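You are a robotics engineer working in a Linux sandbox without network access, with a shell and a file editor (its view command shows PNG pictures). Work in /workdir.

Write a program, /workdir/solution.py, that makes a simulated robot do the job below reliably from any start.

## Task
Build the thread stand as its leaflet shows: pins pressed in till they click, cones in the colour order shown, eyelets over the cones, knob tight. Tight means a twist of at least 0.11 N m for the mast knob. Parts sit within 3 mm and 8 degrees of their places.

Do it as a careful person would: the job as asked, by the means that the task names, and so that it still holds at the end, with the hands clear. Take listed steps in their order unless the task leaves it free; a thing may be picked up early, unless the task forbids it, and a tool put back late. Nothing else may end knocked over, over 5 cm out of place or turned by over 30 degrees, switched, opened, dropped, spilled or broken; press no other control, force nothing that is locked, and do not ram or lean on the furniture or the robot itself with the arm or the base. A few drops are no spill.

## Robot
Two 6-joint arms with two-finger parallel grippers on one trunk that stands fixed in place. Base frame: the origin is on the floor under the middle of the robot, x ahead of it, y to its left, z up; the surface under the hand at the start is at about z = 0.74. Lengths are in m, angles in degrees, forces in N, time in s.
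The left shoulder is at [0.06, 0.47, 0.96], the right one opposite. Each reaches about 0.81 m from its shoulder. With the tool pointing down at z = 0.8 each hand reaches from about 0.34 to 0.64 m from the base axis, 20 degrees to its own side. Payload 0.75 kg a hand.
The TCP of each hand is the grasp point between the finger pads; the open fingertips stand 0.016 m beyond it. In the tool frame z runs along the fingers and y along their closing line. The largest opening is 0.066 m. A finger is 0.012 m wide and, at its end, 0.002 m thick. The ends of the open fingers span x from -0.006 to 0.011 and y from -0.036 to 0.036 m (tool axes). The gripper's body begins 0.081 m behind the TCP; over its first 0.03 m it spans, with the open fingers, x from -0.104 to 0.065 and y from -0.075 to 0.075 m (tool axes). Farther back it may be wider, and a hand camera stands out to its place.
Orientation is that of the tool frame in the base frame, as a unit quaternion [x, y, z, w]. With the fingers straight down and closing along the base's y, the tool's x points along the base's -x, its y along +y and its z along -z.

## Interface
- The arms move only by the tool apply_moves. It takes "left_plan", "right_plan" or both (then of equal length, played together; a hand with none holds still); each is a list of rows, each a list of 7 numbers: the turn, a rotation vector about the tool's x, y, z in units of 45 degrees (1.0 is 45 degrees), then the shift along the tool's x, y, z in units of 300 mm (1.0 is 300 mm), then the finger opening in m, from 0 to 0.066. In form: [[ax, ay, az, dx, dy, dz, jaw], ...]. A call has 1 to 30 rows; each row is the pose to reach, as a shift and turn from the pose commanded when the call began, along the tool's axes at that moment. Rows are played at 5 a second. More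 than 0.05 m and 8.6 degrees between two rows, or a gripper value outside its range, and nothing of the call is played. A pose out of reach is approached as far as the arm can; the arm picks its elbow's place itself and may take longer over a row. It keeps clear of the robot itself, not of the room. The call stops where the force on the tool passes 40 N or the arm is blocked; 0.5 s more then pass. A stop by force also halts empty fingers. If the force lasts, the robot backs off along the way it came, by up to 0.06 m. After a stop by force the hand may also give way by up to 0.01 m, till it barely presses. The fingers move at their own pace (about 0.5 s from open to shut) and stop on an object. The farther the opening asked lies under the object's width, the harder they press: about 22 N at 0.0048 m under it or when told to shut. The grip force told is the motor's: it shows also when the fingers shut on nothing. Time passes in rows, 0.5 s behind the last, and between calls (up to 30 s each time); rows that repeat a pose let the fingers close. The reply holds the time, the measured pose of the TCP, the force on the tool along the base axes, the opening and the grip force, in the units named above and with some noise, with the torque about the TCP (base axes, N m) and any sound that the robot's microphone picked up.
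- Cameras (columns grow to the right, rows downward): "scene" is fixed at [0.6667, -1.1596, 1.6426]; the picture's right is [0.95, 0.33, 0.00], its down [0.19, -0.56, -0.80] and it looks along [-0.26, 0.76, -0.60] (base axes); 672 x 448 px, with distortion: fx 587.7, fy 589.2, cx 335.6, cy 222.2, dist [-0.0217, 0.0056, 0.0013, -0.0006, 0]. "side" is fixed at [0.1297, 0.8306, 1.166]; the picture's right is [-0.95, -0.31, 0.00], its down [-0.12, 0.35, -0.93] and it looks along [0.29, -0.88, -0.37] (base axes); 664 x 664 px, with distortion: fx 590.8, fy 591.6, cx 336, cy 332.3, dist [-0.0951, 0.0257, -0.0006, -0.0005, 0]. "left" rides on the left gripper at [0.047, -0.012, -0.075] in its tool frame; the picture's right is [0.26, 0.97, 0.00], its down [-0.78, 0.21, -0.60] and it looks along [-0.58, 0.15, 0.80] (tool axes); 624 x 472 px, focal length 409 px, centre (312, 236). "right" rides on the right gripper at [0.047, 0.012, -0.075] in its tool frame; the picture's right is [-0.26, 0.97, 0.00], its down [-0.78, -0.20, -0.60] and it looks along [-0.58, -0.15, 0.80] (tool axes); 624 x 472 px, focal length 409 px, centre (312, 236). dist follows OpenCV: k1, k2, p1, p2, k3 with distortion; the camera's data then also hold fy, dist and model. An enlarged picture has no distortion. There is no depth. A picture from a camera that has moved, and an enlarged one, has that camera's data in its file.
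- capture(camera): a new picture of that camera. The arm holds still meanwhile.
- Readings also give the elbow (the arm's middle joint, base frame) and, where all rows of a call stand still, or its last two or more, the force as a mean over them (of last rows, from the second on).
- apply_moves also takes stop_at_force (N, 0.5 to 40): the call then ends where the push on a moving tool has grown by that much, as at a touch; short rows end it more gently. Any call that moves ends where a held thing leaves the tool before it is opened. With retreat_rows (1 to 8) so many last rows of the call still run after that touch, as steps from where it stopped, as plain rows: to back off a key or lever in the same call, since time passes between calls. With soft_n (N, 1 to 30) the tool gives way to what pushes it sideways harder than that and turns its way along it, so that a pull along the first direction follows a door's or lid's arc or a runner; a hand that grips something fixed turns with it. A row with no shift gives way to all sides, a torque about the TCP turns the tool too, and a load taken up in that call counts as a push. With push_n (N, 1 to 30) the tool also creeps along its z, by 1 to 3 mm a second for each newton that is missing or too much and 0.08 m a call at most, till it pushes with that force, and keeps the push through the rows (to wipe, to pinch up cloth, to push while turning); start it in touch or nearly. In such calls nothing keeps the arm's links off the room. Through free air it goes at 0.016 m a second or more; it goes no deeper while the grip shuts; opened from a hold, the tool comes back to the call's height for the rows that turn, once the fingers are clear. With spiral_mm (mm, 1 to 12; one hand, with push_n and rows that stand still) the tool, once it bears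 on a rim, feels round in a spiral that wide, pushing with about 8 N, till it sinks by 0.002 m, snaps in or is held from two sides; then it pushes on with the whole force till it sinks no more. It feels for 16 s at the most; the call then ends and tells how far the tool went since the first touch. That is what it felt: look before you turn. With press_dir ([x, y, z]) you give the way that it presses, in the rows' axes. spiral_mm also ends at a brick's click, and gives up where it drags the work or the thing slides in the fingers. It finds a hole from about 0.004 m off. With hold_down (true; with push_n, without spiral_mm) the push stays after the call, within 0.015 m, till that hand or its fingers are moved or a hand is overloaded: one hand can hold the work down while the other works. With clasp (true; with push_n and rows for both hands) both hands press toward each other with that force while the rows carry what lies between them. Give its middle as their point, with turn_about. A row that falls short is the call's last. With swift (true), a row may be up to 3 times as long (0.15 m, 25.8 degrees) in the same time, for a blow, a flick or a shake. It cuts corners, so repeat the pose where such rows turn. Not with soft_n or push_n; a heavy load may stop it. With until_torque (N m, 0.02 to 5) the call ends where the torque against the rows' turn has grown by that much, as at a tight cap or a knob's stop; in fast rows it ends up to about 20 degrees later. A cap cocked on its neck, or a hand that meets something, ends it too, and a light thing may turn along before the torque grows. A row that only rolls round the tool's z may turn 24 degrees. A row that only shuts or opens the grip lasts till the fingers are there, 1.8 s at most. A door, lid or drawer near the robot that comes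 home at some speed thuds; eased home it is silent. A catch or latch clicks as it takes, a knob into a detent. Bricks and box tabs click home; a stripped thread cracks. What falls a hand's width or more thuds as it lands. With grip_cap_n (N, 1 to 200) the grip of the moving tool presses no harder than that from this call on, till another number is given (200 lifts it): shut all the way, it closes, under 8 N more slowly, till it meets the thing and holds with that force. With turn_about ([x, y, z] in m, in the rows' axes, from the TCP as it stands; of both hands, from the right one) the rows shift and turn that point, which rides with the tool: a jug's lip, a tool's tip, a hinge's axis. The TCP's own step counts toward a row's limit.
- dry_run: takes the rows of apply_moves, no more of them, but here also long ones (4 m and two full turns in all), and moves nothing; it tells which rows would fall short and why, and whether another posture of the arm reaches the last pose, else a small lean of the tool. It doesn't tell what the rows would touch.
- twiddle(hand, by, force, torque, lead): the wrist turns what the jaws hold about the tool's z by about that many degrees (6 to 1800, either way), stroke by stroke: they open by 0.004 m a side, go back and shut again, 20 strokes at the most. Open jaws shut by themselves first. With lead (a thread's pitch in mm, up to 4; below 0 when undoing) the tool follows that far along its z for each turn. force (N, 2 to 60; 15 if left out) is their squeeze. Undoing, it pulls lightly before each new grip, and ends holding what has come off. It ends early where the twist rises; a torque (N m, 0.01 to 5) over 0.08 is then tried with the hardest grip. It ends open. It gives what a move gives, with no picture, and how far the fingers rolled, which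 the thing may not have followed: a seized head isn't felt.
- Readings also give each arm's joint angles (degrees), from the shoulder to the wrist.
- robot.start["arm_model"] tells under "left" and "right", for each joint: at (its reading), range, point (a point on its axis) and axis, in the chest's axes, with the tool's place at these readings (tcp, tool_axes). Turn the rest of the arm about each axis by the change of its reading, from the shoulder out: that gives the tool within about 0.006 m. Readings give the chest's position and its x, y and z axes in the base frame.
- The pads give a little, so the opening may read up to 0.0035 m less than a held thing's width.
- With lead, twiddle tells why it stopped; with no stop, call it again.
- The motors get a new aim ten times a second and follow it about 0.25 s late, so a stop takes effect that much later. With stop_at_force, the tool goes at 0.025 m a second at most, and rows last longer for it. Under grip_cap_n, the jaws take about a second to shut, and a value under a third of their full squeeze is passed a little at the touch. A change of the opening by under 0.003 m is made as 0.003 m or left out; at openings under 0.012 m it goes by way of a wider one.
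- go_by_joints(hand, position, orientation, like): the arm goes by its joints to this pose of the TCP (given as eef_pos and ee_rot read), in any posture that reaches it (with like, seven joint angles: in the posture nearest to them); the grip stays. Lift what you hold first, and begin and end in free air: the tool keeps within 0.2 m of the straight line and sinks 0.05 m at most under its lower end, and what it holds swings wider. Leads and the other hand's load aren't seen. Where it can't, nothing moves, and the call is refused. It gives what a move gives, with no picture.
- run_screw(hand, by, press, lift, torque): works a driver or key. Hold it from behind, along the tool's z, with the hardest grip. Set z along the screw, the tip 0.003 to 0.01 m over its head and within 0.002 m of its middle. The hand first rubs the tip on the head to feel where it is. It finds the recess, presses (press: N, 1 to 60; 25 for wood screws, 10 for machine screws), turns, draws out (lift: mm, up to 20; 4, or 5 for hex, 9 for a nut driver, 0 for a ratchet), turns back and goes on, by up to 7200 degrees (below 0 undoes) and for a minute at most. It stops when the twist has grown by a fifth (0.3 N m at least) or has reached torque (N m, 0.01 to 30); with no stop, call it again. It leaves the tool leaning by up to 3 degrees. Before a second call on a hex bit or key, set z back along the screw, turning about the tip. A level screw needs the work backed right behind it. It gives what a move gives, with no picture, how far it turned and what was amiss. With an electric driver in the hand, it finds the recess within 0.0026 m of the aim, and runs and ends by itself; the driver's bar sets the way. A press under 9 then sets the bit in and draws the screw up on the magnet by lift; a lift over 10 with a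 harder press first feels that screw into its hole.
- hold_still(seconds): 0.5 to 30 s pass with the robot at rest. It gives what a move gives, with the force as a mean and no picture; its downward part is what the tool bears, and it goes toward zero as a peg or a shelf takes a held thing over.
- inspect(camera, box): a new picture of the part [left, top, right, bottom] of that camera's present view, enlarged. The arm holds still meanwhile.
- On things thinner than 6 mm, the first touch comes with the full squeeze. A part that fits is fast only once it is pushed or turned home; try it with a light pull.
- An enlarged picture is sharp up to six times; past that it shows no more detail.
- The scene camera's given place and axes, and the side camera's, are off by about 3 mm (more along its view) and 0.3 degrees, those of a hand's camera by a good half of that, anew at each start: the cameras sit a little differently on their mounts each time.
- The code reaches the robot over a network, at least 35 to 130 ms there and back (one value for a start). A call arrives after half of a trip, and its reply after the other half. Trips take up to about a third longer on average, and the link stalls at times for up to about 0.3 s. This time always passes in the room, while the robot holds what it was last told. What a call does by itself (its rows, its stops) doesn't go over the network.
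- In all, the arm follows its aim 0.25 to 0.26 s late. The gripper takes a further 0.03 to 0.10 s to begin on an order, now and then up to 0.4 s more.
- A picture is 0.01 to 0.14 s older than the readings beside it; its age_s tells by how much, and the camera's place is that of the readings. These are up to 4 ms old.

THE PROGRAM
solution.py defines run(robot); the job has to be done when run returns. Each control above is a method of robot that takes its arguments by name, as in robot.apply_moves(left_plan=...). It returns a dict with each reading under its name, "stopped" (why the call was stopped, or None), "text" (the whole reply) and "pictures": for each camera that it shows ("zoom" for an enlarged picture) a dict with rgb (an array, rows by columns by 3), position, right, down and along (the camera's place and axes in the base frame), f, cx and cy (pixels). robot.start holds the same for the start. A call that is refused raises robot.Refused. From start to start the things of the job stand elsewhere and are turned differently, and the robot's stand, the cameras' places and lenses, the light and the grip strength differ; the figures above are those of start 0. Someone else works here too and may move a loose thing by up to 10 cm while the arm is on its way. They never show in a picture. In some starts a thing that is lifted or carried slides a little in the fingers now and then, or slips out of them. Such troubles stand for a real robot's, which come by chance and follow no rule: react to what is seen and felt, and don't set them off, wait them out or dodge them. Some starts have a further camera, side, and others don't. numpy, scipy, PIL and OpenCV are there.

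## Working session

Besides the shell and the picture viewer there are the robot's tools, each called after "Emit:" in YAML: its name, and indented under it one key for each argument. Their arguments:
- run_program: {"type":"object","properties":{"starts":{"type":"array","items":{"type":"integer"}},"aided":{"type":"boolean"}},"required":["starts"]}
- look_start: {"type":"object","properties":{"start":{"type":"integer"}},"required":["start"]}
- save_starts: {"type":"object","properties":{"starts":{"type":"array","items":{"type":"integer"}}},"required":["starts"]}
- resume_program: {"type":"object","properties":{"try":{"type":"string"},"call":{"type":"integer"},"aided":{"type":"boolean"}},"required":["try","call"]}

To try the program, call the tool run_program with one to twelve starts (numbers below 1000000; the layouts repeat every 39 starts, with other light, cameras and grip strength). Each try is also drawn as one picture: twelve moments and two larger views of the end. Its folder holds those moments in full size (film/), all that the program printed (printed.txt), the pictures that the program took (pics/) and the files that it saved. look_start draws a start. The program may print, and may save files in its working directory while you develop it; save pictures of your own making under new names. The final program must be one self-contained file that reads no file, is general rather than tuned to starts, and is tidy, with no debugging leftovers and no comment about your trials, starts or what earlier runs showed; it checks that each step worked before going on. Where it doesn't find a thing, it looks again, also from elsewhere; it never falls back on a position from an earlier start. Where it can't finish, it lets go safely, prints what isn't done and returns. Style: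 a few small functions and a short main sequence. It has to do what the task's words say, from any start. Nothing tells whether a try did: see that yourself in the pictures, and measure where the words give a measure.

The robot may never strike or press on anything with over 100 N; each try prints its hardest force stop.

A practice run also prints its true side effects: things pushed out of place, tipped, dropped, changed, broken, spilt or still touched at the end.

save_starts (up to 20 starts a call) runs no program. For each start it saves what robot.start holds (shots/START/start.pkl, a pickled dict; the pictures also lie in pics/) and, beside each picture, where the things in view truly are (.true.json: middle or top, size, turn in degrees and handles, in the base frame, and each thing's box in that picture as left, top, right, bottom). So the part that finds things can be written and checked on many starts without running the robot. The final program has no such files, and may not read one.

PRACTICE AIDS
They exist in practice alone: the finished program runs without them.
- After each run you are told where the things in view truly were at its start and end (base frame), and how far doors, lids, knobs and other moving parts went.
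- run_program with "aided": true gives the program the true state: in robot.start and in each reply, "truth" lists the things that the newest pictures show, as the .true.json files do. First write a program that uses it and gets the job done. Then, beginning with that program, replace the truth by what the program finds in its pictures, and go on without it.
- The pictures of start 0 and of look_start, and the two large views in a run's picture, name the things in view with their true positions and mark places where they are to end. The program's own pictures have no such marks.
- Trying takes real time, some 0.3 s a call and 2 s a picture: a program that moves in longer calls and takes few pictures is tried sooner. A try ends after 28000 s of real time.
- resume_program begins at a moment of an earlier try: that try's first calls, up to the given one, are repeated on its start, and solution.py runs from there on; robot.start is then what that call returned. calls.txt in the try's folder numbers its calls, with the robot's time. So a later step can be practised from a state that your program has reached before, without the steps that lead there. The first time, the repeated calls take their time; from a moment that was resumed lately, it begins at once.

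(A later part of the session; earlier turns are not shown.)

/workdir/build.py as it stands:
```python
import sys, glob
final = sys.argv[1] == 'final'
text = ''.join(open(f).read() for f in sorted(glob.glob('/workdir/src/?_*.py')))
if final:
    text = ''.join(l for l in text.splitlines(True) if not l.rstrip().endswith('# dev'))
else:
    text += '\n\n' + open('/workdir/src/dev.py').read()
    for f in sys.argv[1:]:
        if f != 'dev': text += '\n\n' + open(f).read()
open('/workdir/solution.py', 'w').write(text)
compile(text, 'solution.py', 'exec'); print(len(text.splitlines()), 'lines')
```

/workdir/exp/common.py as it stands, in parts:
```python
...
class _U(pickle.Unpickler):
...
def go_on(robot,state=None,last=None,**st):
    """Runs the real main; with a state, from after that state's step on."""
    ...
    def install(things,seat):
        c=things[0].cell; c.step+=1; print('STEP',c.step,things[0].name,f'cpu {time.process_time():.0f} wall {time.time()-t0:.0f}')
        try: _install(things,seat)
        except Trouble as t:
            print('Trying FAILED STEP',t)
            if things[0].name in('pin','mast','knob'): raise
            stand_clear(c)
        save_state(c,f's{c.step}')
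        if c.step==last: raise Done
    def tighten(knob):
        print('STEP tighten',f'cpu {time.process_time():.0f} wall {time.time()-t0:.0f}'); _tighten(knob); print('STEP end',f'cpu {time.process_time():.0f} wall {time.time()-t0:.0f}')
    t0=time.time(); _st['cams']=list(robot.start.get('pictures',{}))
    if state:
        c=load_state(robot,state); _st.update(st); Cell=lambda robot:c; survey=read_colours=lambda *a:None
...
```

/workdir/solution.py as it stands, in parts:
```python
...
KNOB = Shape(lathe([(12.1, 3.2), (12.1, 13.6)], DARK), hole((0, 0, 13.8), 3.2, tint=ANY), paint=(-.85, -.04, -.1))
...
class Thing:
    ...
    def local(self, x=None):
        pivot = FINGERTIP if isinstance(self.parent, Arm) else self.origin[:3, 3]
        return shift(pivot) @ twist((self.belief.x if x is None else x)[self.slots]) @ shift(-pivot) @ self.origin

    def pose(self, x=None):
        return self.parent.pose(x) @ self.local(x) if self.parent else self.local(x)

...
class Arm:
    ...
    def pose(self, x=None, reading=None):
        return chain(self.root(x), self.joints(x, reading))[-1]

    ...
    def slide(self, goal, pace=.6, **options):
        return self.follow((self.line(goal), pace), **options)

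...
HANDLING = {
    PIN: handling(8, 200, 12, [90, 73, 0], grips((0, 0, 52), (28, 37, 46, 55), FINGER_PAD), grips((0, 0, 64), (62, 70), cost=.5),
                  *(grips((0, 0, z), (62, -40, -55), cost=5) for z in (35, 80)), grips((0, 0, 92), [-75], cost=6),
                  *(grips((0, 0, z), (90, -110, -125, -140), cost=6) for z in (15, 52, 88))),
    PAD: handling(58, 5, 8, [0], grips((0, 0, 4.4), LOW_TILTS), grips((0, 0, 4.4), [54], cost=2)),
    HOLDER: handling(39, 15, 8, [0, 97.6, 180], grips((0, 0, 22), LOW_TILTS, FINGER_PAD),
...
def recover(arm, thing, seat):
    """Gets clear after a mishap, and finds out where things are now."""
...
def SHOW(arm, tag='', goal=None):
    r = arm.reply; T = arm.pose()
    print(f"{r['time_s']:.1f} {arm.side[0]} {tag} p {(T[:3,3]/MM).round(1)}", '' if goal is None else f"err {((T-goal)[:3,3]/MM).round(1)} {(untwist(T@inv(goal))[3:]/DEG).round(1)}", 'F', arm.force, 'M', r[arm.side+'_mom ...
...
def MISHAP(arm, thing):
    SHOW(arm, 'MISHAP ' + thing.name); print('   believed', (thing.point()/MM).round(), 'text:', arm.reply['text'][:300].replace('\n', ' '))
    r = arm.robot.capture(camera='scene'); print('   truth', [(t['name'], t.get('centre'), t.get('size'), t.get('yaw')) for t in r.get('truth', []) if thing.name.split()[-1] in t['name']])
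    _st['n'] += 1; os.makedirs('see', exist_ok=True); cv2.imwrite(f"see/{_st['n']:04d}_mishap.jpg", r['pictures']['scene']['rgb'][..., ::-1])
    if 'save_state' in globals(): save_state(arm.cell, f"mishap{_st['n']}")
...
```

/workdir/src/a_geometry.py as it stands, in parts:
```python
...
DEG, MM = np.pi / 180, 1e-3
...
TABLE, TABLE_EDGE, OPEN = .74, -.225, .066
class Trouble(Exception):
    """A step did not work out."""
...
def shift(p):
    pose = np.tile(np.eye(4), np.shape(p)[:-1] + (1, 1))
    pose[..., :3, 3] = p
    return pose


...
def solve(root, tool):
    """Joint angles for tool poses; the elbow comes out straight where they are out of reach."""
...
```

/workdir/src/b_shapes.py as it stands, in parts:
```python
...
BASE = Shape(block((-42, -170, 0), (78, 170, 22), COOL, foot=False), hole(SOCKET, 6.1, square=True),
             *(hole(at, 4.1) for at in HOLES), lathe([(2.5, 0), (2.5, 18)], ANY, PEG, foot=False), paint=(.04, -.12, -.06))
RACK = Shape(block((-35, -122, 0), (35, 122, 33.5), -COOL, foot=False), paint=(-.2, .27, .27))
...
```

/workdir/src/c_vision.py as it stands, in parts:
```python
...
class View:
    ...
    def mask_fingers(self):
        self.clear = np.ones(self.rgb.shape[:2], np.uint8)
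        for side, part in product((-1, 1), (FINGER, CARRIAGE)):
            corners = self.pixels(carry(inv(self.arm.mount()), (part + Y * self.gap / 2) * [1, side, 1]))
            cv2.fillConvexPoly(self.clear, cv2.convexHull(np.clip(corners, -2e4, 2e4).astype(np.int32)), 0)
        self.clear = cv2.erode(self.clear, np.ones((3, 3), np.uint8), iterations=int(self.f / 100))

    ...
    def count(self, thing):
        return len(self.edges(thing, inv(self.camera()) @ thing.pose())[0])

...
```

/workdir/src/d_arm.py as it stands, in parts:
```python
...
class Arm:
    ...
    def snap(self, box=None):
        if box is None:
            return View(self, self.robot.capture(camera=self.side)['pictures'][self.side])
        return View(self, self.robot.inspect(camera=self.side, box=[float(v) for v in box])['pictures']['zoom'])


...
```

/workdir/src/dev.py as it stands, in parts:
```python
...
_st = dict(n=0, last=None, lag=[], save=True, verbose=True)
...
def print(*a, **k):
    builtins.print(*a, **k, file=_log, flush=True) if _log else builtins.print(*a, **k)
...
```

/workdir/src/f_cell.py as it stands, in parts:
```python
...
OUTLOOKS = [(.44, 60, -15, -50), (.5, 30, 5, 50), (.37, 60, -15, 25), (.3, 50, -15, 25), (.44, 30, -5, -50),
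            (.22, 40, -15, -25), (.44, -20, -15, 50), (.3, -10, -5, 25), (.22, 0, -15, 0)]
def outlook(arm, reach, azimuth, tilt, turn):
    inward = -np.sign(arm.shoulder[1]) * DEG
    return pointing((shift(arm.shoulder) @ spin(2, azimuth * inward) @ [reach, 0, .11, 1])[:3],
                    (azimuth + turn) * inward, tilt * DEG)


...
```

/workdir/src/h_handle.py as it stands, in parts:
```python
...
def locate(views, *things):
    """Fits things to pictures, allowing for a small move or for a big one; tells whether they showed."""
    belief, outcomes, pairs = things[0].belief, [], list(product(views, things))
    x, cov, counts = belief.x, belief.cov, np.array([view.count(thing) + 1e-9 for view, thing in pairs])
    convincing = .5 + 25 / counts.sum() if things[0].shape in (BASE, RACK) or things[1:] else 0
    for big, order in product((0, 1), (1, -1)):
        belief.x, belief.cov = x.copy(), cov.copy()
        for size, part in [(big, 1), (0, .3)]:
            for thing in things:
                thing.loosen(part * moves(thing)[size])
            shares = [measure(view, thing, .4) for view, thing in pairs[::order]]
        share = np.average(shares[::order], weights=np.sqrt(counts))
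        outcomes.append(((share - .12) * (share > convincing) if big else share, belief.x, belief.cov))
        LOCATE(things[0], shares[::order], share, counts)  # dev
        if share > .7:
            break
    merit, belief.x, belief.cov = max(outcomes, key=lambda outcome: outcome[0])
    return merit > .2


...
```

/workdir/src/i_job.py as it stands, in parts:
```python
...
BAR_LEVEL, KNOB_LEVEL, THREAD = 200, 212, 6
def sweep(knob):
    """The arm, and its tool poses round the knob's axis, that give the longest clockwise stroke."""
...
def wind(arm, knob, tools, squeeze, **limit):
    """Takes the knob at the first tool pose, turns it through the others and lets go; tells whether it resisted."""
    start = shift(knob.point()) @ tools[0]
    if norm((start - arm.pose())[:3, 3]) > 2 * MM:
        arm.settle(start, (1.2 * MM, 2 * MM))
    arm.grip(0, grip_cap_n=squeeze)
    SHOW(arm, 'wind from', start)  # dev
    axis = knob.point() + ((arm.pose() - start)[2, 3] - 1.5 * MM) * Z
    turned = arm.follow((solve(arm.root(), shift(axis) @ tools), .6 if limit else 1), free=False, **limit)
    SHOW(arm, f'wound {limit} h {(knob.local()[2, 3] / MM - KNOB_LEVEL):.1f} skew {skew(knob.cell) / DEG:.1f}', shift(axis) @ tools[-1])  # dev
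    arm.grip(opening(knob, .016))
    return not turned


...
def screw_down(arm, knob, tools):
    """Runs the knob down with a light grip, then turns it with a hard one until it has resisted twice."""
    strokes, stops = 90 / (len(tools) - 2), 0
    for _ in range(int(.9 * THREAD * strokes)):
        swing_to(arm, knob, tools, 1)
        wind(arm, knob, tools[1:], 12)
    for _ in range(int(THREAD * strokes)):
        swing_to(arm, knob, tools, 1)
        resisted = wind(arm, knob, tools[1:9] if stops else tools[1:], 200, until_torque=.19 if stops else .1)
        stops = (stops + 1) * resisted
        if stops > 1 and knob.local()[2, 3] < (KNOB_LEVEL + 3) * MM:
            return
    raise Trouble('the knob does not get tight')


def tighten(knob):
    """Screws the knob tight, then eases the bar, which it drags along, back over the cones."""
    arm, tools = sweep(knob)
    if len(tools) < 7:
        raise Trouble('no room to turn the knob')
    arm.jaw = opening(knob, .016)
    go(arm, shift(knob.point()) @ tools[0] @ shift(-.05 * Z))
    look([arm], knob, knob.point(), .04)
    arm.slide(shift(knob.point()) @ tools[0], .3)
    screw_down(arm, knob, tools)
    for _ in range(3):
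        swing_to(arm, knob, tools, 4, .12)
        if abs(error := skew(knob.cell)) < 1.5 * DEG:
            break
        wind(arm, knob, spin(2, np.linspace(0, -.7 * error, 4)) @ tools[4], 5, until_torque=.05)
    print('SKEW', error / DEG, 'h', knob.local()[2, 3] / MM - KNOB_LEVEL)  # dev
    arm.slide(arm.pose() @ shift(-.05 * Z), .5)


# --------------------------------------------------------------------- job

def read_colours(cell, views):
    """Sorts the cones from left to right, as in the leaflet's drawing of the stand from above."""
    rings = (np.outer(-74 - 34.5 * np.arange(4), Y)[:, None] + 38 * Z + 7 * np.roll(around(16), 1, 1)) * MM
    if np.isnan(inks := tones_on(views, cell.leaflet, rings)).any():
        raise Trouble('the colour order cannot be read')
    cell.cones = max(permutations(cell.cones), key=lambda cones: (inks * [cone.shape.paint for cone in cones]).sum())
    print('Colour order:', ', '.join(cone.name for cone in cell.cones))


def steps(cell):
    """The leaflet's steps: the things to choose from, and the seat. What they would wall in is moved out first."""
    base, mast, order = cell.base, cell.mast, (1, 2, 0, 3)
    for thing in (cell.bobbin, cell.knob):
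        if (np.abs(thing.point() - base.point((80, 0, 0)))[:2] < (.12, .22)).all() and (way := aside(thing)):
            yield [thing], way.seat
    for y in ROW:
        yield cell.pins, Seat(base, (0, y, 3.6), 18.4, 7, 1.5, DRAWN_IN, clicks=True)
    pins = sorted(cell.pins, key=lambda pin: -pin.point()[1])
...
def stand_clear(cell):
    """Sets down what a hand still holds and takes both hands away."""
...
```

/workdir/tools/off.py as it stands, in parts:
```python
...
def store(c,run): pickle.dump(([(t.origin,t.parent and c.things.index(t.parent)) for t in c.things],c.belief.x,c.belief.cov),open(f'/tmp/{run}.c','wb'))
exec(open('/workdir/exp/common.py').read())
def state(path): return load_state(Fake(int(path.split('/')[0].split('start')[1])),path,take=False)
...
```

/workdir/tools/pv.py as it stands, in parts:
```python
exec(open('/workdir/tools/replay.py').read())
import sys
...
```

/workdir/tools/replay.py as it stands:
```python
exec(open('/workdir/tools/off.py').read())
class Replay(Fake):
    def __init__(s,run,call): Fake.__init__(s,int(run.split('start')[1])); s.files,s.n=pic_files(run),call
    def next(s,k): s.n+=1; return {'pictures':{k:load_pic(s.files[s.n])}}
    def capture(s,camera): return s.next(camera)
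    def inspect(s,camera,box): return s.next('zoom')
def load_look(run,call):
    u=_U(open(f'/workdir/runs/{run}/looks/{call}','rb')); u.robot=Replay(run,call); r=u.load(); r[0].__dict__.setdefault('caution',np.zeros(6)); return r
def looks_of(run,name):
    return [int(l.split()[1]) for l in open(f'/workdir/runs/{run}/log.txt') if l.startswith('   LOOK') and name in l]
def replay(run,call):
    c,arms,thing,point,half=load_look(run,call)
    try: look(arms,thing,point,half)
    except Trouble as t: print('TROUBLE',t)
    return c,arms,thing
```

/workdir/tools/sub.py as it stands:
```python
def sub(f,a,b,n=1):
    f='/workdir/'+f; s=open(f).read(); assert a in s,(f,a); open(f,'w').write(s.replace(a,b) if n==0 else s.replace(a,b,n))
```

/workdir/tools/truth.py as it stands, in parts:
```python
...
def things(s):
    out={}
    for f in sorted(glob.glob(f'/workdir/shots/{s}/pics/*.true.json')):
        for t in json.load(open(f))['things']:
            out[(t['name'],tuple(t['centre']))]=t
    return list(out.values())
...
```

```bash
cd /workdir && python - <<'EOF'
exec(open('tools/sub.py').read())
sub('src/h_handle.py',"if things[0].shape in (BASE, RACK) or things[1:] else 0","if things[0].placed or things[0].shape in (BASE, RACK) else 0")
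EOF
grep -n "LOOK\|locate felt\|where\|PLAN\|lower\|Trying" runs/055_start94/log.txt | awk -F: '$1>940 && $1<1240' | cut -c1-170 | head -70
```

```text
942:   locate felt pad [0.   0.51 0.   0.49] own [-7.1 -0.3 -6.5  3.4  0.4  1.3]
951:   locate felt pad [0.   0.48 0.   0.55] own [-8.5 -1.3 -2.2  0.3 -5.2  1. ]
952:   where felt pad [ 0.9  1.1 83.4] lean [0.9 2.2] yaw 39.7 sd [0.29 0.26 0.41] own [-7.1 -0.2 -6.3  0.9  0.5  0.6]
953:   LOOK 310 felt pad
987:   locate felt pad [0.   0.53 0.   0.48] own [-6.8 -0.3 -6.7  2.7  6.2  0.1]
996:   locate felt pad [0.   0.53 0.   0.54] own [-8.7 -1.3 -1.7  4.2  1.3  0.2]
1005:   locate felt pad [0.   0.58 0.   0.56] own [-8.8 -1.3 -1.7  4.1  1.3  0.2]
1006:   where felt pad [-2.5  1.6 98.8] lean [3.1 4.9] yaw 40.0 sd [0.3  0.26 0.4 ] own [-6.8 -0.3 -6.7  2.7  6.2  0.1]
1008:   LOOK 315 felt pad
1060:   locate felt pad [0.   0.65 0.   0.66] own [-6.8 -0.8 -3.3  4.8  6.9  0.3]
1069:   locate felt pad [0.   0.55 0.   0.48] own [-6.8 -0.4 -6.8  4.8  3.2 -0.1]
1078:   locate felt pad [0.   0.49 0.   0.52] own [-6.8 -0.4 -6.8  5.3  3.2 -0.3]
1079:   where felt pad [-0.4  1.5 95.6] lean [-0.7  1.8] yaw 39.2 sd [0.31 0.25 0.38] own [-6.8 -0.8 -3.3  4.8  6.9  0.3]
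1081:522.7 r lower 1.5 p [ 446.5 -109.   855.3] err [0.4 0.8 1.5] [-0.  -0.1  0.3] F [-0.1  1.2  4. ] M [-0.06, 0.09, -0.02] gap 0.0509 3.0  
1082:   LOOK 321 felt pad
1134:   locate felt pad [0.   0.58 0.   0.59] own [-7.3 -0.5 -5.5  4.9  4.4  0.2]
1143:   locate felt pad [0.   0.54 0.   0.54] own [-9.1 -1.3 -1.2  5.  -0.8  0.2]
1152:   locate felt pad [0.   0.56 0.   0.55] own [-9.1 -1.4 -1.4  4.6 -0.6  0.5]
1153:   where felt pad [ 0.5  1.3 80.1] lean [-2.  -1.4] yaw 40.5 sd [0.31 0.27 0.38] own [-7.3 -0.5 -5.5  4.9  4.4  0.2]
1154:528.0 r lower 23.1 p [ 446.7 -109.9  842.9] err [ 0.6 -0.2 23.1] [-0.2 -0.1  0.2] F [-4.7 -4.9  0.5] M [0.05, -0.04, 0.07] gap 0.0509 3.2  
1155:529.4 r lower 11.2 p [ 446.5 -109.6  831. ] err [ 0.4  0.1 11.2] [-0.3  0.1  0.2] F [-0.7  0.4  2.7] M [-0.07, 0.08, 0.01] gap 0.0509 3.8  
1156:530.6 r lower -0.1 p [ 446.7 -109.4  819.7] err [ 0.7  0.2 -0.1] [-0.2  0.2 -0.1] F [0.1 0.7 1.7] M [-0.07, 0.06, -0.09] gap 0.0509 2.8  
1157:   LOOK 330 felt pad
1213:   locate felt pad [0. 0. 0. 0.] own [0. 0. 0. 0. 0. 0.]
1222:   locate felt pad [0. 0. 0. 0.] own [0. 0. 0. 0. 0. 0.]
1231:   locate felt pad [0. 0. 0. 0.] own [0. 0. 0. 0. 0. 0.]
1232:Trying again: the felt pad is not where it was thought to be.
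```

```bash
cd /workdir && grep -n "LOOK\|locate felt\|where\|PLAN\|lower\|Trying" runs/055_start94/log.txt | awk -F: '$1>780 && $1<945' | cut -c1-170 | head -70; cat > /tmp/t1.py <<'EOF'
exec(open('/workdir/tools/replay.py').read())
_st.update(save=False,verbose=False,locate=True)
L=[c for c in looks_of('055_start94','felt pad') if 285<c<305]
for call in L:
    print('==',call,flush=True); replay('055_start94',call)
EOF
OMP_NUM_THREADS=1 python /tmp/t1.py | grep -v "locate base"
```

```text
782:   locate felt pad [0.   0.85 0.   0.78] own [-0.2 -0.  -0.3 -0.3  0.2 -0.2]
783:   where felt pad [-0.2 -0.  -0.3] lean [0.2 0.3] yaw -0.2 sd [0.31 0.27 0.58] own [-0.2 -0.  -0.3 -0.3  0.2 -0.2]
786:PLAN felt pad at [ 305. -316.  740.] right cost 0.2 tilt 12 off 0 goal [ 0.  0. 18.]
787:   LOOK 285 felt pad
796:   locate felt pad [0.79 0.81] own [ 1.9 -0.4 -0.2  0.1  0.   0.5]
800:479.6 r lower 2.5 p [ 307.8 -317.   762.1] err [2.2 0.8 2.5] [ 0.1 -0.1 -0.4] F [-3.5 -1.9  1.9] M [-0.03, 0.03, -0.06] gap 0.0637 0.0  
801:480.5 r lower 1.3 p [ 307.3 -317.6  760.9] err [1.7 0.2 1.3] [-0.1  0.  -0.3] F [1.  0.3 1.3] M [0.01, -0.06, -0.07] gap 0.0637 0.1  
804:   LOOK 296 felt pad
856:   locate felt pad [0.69 0.   0.58 0.  ] own [-3.9  0.6  0.1 -0.3 -1.4  0.6]
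865:   locate felt pad [0.44 0.   0.   0.  ] own [  2.4   0.1   5.   -2.4 -10.9   0.3]
874:   locate felt pad [0.49 0.57 0.   0.64] own [-0.8 -0.4 -2.6  2.2  5.5 -1. ]
875:   where felt pad [  3.6   0.4 101.1] lean [-0.8 -1.3] yaw 39.4 sd [0.17 0.54 0.21] own [-3.9  0.6  0.1 -0.3 -1.4  0.6]
878:502.6 r lower 2.7 p [ 449.3 -105.5  861. ] err [-0.   1.   2.7] [0.2 0.  0. ] F [1.1 0.1 3.7] M [-0.1, 0.02, 0.06] gap 0.0518 2.3  
879:503.4 r lower 2.3 p [ 449.5 -105.9  860.6] err [0.1 0.6 2.3] [ 0.1 -0.1 -0.1] F [-0.4  0.1  3.1] M [0.01, 0.07, 0.03] gap 0.0509 3.1  
880:504.3 r lower 0.5 p [ 448.5 -106.5  858.9] err [-0.8  0.   0.5] [-0.1  0.2 -0. ] F [-0.6  0.3  3.6] M [-0.05, -0.02, -0.04] gap 0.0509 3.3  
881:   LOOK 305 felt pad
933:   locate felt pad [0.   0.53 0.   0.57] own [-7.1 -0.2 -6.3  0.9  0.5  0.6]
942:   locate felt pad [0.   0.51 0.   0.49] own [-7.1 -0.3 -6.5  3.4  0.4  1.3]
== 296
   locate felt pad [0.69 0.   0.61 0.  ] [67. 72. 67. 72.] own [-3.9  0.6 -0.1 -0.3 -1.4  0.6]
   locate felt pad [0.71 0.61 0.78 0.67] [67. 72. 67. 72.] own [ 0.3 -0.  -0.5 -0.7  0.1 -0.2]
   locate felt pad [0.62 0.   0.46 0.  ] [67. 72. 67. 72.] own [ -2.9  -0.6   5.8  -5.  -12.9   0.7]
   locate felt pad [0.48 0.57 0.   0.63] [67. 72. 67. 72.] own [-0.8 -0.4 -2.7  2.2  5.6 -1.2]
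```

```bash
cd /workdir && grep -h "wind from" runs/055_start{78,79,81,83,86,87,90,92,94,97}/log.txt | sed 's/.*gap \([0-9.]*\).*/\1/' | sort -n | sed -n '1p;5p;$p'; grep -h "wound" runs/055_start81/log.txt | sed 's/.*wound \(.*\) p .*/\1/' | tr '\n' ';'; echo; cat > /tmp/t1.py <<'EOF'
exec(open('/workdir/tools/replay.py').read())
_st.update(save=False,verbose=False,locate=False)
for n in (78,79,81,83,86,87,90,92,97):
    run=f'055_start{n}'; call=looks_of(run,'knob')[-3]
    c,arms,thing,point,half=load_look(run,call); v0=arms[0].snap(); out=[]
    for arm in c.arms:
        for spot in OUTLOOKS:
            v=copy(v0); v.arm=arm; v.gap=OPEN; v.q=solve(arm.read_root,outlook(arm,*spot)); v.other_hand=(np.zeros((1,3)),np.zeros(1)); v.mask_fingers()
            out.append((v.count(c.knob),v.count(c.bar)))
    print(n,(c.knob.point()/MM).round(),out,flush=True)
EOF
OMP_NUM_THREADS=1 python /tmp/t1.py
```

```text
0.022
0.0221
0.0237
{} h 6.4 skew -0.6;{} h 6.4 skew -0.6;{} h 6.5 skew -0.5;{} h 6.3 skew -0.8;{} h 6.4 skew -1.1;{} h 6.2 skew -1.1;{} h 5.9 skew -1.0;{} h 5.5 skew -0.8;{} h 5.4 skew -1.5;{} h 5.3 skew -1.3;{} h 5.0 skew -1.3;{} h 4.8 skew -1.0;{} h 4.5 skew -1.0;{} h 4.3 skew -0.1;{} h 4.1 skew -0.7;{} h 3.8 skew -0.8;{} h 3.7 skew -0.2;{} h 3.5 skew -0.5;{} h 3.2 skew -1.4;{} h 3.0 skew -2.4;{} h 2.7 skew -3.5;{} h 2.3 skew -9.0;{} h 2.3 skew -6.4;{'until_torque': 0.1} h 2.0 skew -7.2;{'until_torque': 0.1} h 1.7 skew -7.0;{'until_torque': 0.1} h 1.5 skew -6.7;{'until_torque': 0.1} h 1.2 skew -7.4;{'until_torque': 0.19} h 1.4 skew -8.1;{'until_torque': 0.05} h 1.2 skew -7.9;{'until_torque': 0.05} h 1.2 skew -2.5;{'until_torque': 0.05} h 1.3 skew -2.5;
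78 [452. -62. 957.] [(0, 212), (68, 139), (0, 64), (0, 27), (0, 0), (0, 0), (0, 0), (0, 0), (0, 0), (68, 193), (51, 127), (0, 107), (9, 150), (0, 42), (0, 251), (0, 0), (0, 0), (0, 0)]
79 [551.  46. 957.] [(0, 168), (68, 251), (0, 0), (0, 0), (0, 16), (0, 0), (0, 0), (0, 0), (0, 0), (0, 168), (68, 248), (0, 0), (0, 10), (0, 0), (0, 0), (0, 0), (0, 0), (0, 0)]
81 [551. -15. 957.] [(0, 236), (69, 254), (0, 0), (0, 6), (0, 0), (0, 0), (0, 0), (0, 0), (0, 0), (0, 168), (69, 241), (0, 0), (0, 0), (0, 115), (0, 0), (0, 0), (0, 0), (0, 0)]
83 [551. -17. 958.] [(0, 216), (69, 254), (0, 0), (0, 0), (0, 4), (0, 0), (0, 0), (0, 0), (0, 0), (0, 142), (68, 249), (0, 0), (0, 0), (0, 70), (0, 0), (0, 0), (0, 0), (0, 0)]
86 [551. -20. 957.] [(0, 263), (68, 255), (0, 1), (0, 0), (0, 0), (0, 0), (0, 0), (0, 0), (0, 0), (0, 175), (68, 249), (0, 0), (0, 7), (0, 79), (0, 0), (0, 0), (0, 0), (0, 0)]
87 [548. -14. 957.] [(0, 35), (68, 254), (0, 0), (0, 0), (0, 26), (0, 0), (0, 0), (0, 0), (0, 0), (0, 135), (69, 242), (0, 0), (0, 0), (0, 109), (0, 0), (0, 0), (0, 0), (0, 0)]
90 [548.  33. 957.] [(0, 140), (69, 251), (0, 0), (0, 11), (0, 50), (0, 0), (0, 0), (0, 0), (0, 0), (0, 147), (69, 248), (0, 0), (0, 0), (0, 0), (0, 0), (0, 0), (0, 0), (0, 0)]
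92 [497. 137. 958.] [(30, 197), (69, 240), (0, 22), (0, 40), (3, 205), (0, 90), (0, 0), (0, 0), (0, 0), (0, 142), (68, 232), (0, 16), (0, 0), (0, 0), (0, 0), (0, 0), (0, 0), (0, 0)]
97 [500.  23. 957.] [(21, 235), (69, 222), (0, 15), (0, 66), (0, 148), (0, 93), (0, 0), (0, 0), (0, 0), (24, 191), (69, 231), (0, 0), (0, 128), (0, 0), (0, 0), (0, 0), (0, 0), (0, 0)]
```

```bash
cd /workdir && cat > /tmp/e2.py <<'EOF'
exec(open('tools/sub.py').read())
f='src/i_job.py'
sub(f,'''    SHOW(arm, 'wind from', start)  # dev
''','''    SHOW(arm, 'wind from', start)  # dev
    if arm.gap < .7 * HANDLING[KNOB].width:
        raise Trouble('the knob was missed')
''')
sub(f,'''    strokes, stops = 90 / (len(tools) - 2), 0
    for _ in range(int(.9 * THREAD * strokes)):
''','''    strokes, turns, stops = 90 / (len(tools) - 2), min(knob.local()[2, 3] / MM - KNOB_LEVEL, THREAD), 0
    for _ in range(int((turns - .6) * strokes)):
''')
sub(f,'''def tighten(knob):
    """Screws the knob tight, then eases the bar, which it drags along, back over the cones."""
    arm, tools = sweep(knob)
    if len(tools) < 7:''','''def turn_home(arm, knob, tools):
    """Screws the knob tight, then eases the bar, which it drags along, back over the cones."""
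    if len(tools) < 7:''')
sub(f,'''    arm.slide(arm.pose() @ shift(-.05 * Z), .5)


# ---''','''    arm.slide(arm.pose() @ shift(-.05 * Z), .5)


def tighten(knob):
    """Turns the knob home; after a mishap finds it, sets it on the mast again if it fell, and tries anew."""
    seat = knob.seat
    for _ in range(3):
        arm, tools = sweep(knob)
        try:
            return turn_home(arm, knob, tools)
        except Trouble as trouble:
            print(f'Trying again: {trouble}.')
            MISHAP(arm, knob)  # dev
            knob.placed = False
            recover(arm, knob, seat)
        if knob.seat is not seat:
            install([knob], seat)
        knob.placed = True
    raise Trouble('the knob does not get tight')


# ---''')
sub('exp/common.py','''            if things[0].name in('pin','mast','knob'): raise
            stand_clear(c)
''','''            raise
''')
EOF
python /tmp/e2.py; python build.py final && python -m pyflakes solution.py 2>/dev/null; awk 'length>130' solution.py | wc -l; sed -n 1,60p src/a_geometry.py; cat tools/summ.sh; du -sh runs/055_* | head -3; df -h /workdir | tail -1; find /workdir -type f | wc -l
```

```text
1724 lines
3
"""Builds the thread stand of the leaflet with two arms and their hand cameras."""
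from collections import namedtuple
from contextlib import suppress
from copy import copy
from functools import cache, cached_property
from itertools import pairwise, permutations, product
from types import SimpleNamespace

import cv2
import numpy as np
from numpy.linalg import inv, norm
from scipy.sparse.csgraph import dijkstra
from scipy.spatial.distance import cdist
from scipy.spatial.transform import Rotation

DEG, MM = np.pi / 180, 1e-3
X, Y, Z = np.eye(3)
TABLE, TABLE_EDGE, OPEN = .74, -.225, .066


class Trouble(Exception):
    """A step did not work out."""


# ---------------------------------------------------------------- geometry

def shift(p):
    pose = np.tile(np.eye(4), np.shape(p)[:-1] + (1, 1))
    pose[..., :3, 3] = p
    return pose


def spin(axis, angle):
    i, j = (axis + 1) % 3, (axis + 2) % 3
    pose = np.tile(np.eye(4), np.shape(angle) + (1, 1))
    pose[..., i, i] = pose[..., j, j] = np.cos(angle)
    pose[..., j, i], pose[..., i, j] = np.sin(angle), -np.sin(angle)
    return pose


def twist(v):
    pose = shift(v[:3])
    pose[:3, :3] = cv2.Rodrigues(np.array(v[3:], float))[0]
    return pose


def untwist(pose):
    return np.concatenate([pose[..., :3, 3], Rotation.from_matrix(pose[..., :3, :3]).as_rotvec()], -1)


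def carry(pose, points):
    return points @ pose[..., :3, :3].swapaxes(-1, -2) + pose[..., None, :3, 3]


def unit(v):
    return v / np.maximum(norm(v, axis=-1, keepdims=True), 1e-12)


def heading(v):
    return np.arctan2(v[..., 1], v[..., 0])
#!/bin/bash
for d in /workdir/runs/$1*; do echo == $(basename $d); grep -E "^(STEP|Trying|Stopped|The thread|missing|SKEW)" $d/log.txt | awk '/^STEP/{s=$2" "$3; next} {print "  ["s"] "$0}' | cut -c1-${2:-150}; done
195M	runs/055_start78
188M	runs/055_start79
244M	runs/055_start81
/dev/vda        252G  4.7G   77G   6% /
14354
```

```bash
cd /workdir && awk 'length>130' solution.py; rm -rf runs/055_*/looks runs/055_*/pics runs/055_*/*.state runs/055_*/see; cat > exp/whole2.py <<'EOF'
_wind,_screw=wind,screw_down
_start=int(os.getcwd().split('start')[-1]) if 'runs' in os.getcwd() else 0
def wind(*a,**k):
    _st['winds']=_st.get('winds',0)+1
    if _start==124 and _st['winds']==10: raise Trouble('(injected by the test harness)')
    return _wind(*a,**k)
def screw_down(*a):
    _screw(*a)
    if _start==137 and not _st.get('inj'): _st['inj']=1; raise Trouble('(injected by the test harness)')
def run(robot): go_on(robot,save=False)
EOF
python build.py exp/common.py exp/whole2.py
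```

```text
            edges.append(edge_rows(stroke(centre - along * half, centre + along * half, 1.5 * MM, 140), along, first, second, tint))
HOLDER = Shape(lathe([(20.85, 0), (21.35, 5.5), (17.7, 33), (15.1, 36.9)], COOL), hole((0, 0, 36.9), 4.5), paint=(-.24, -.69, -.27))
        return min(thing.cell.room(core, thing).min(), core[:, 2].min() - TABLE, thing.cell.leaflet.distance(core).mean() - .008) > 0
1897 lines
```

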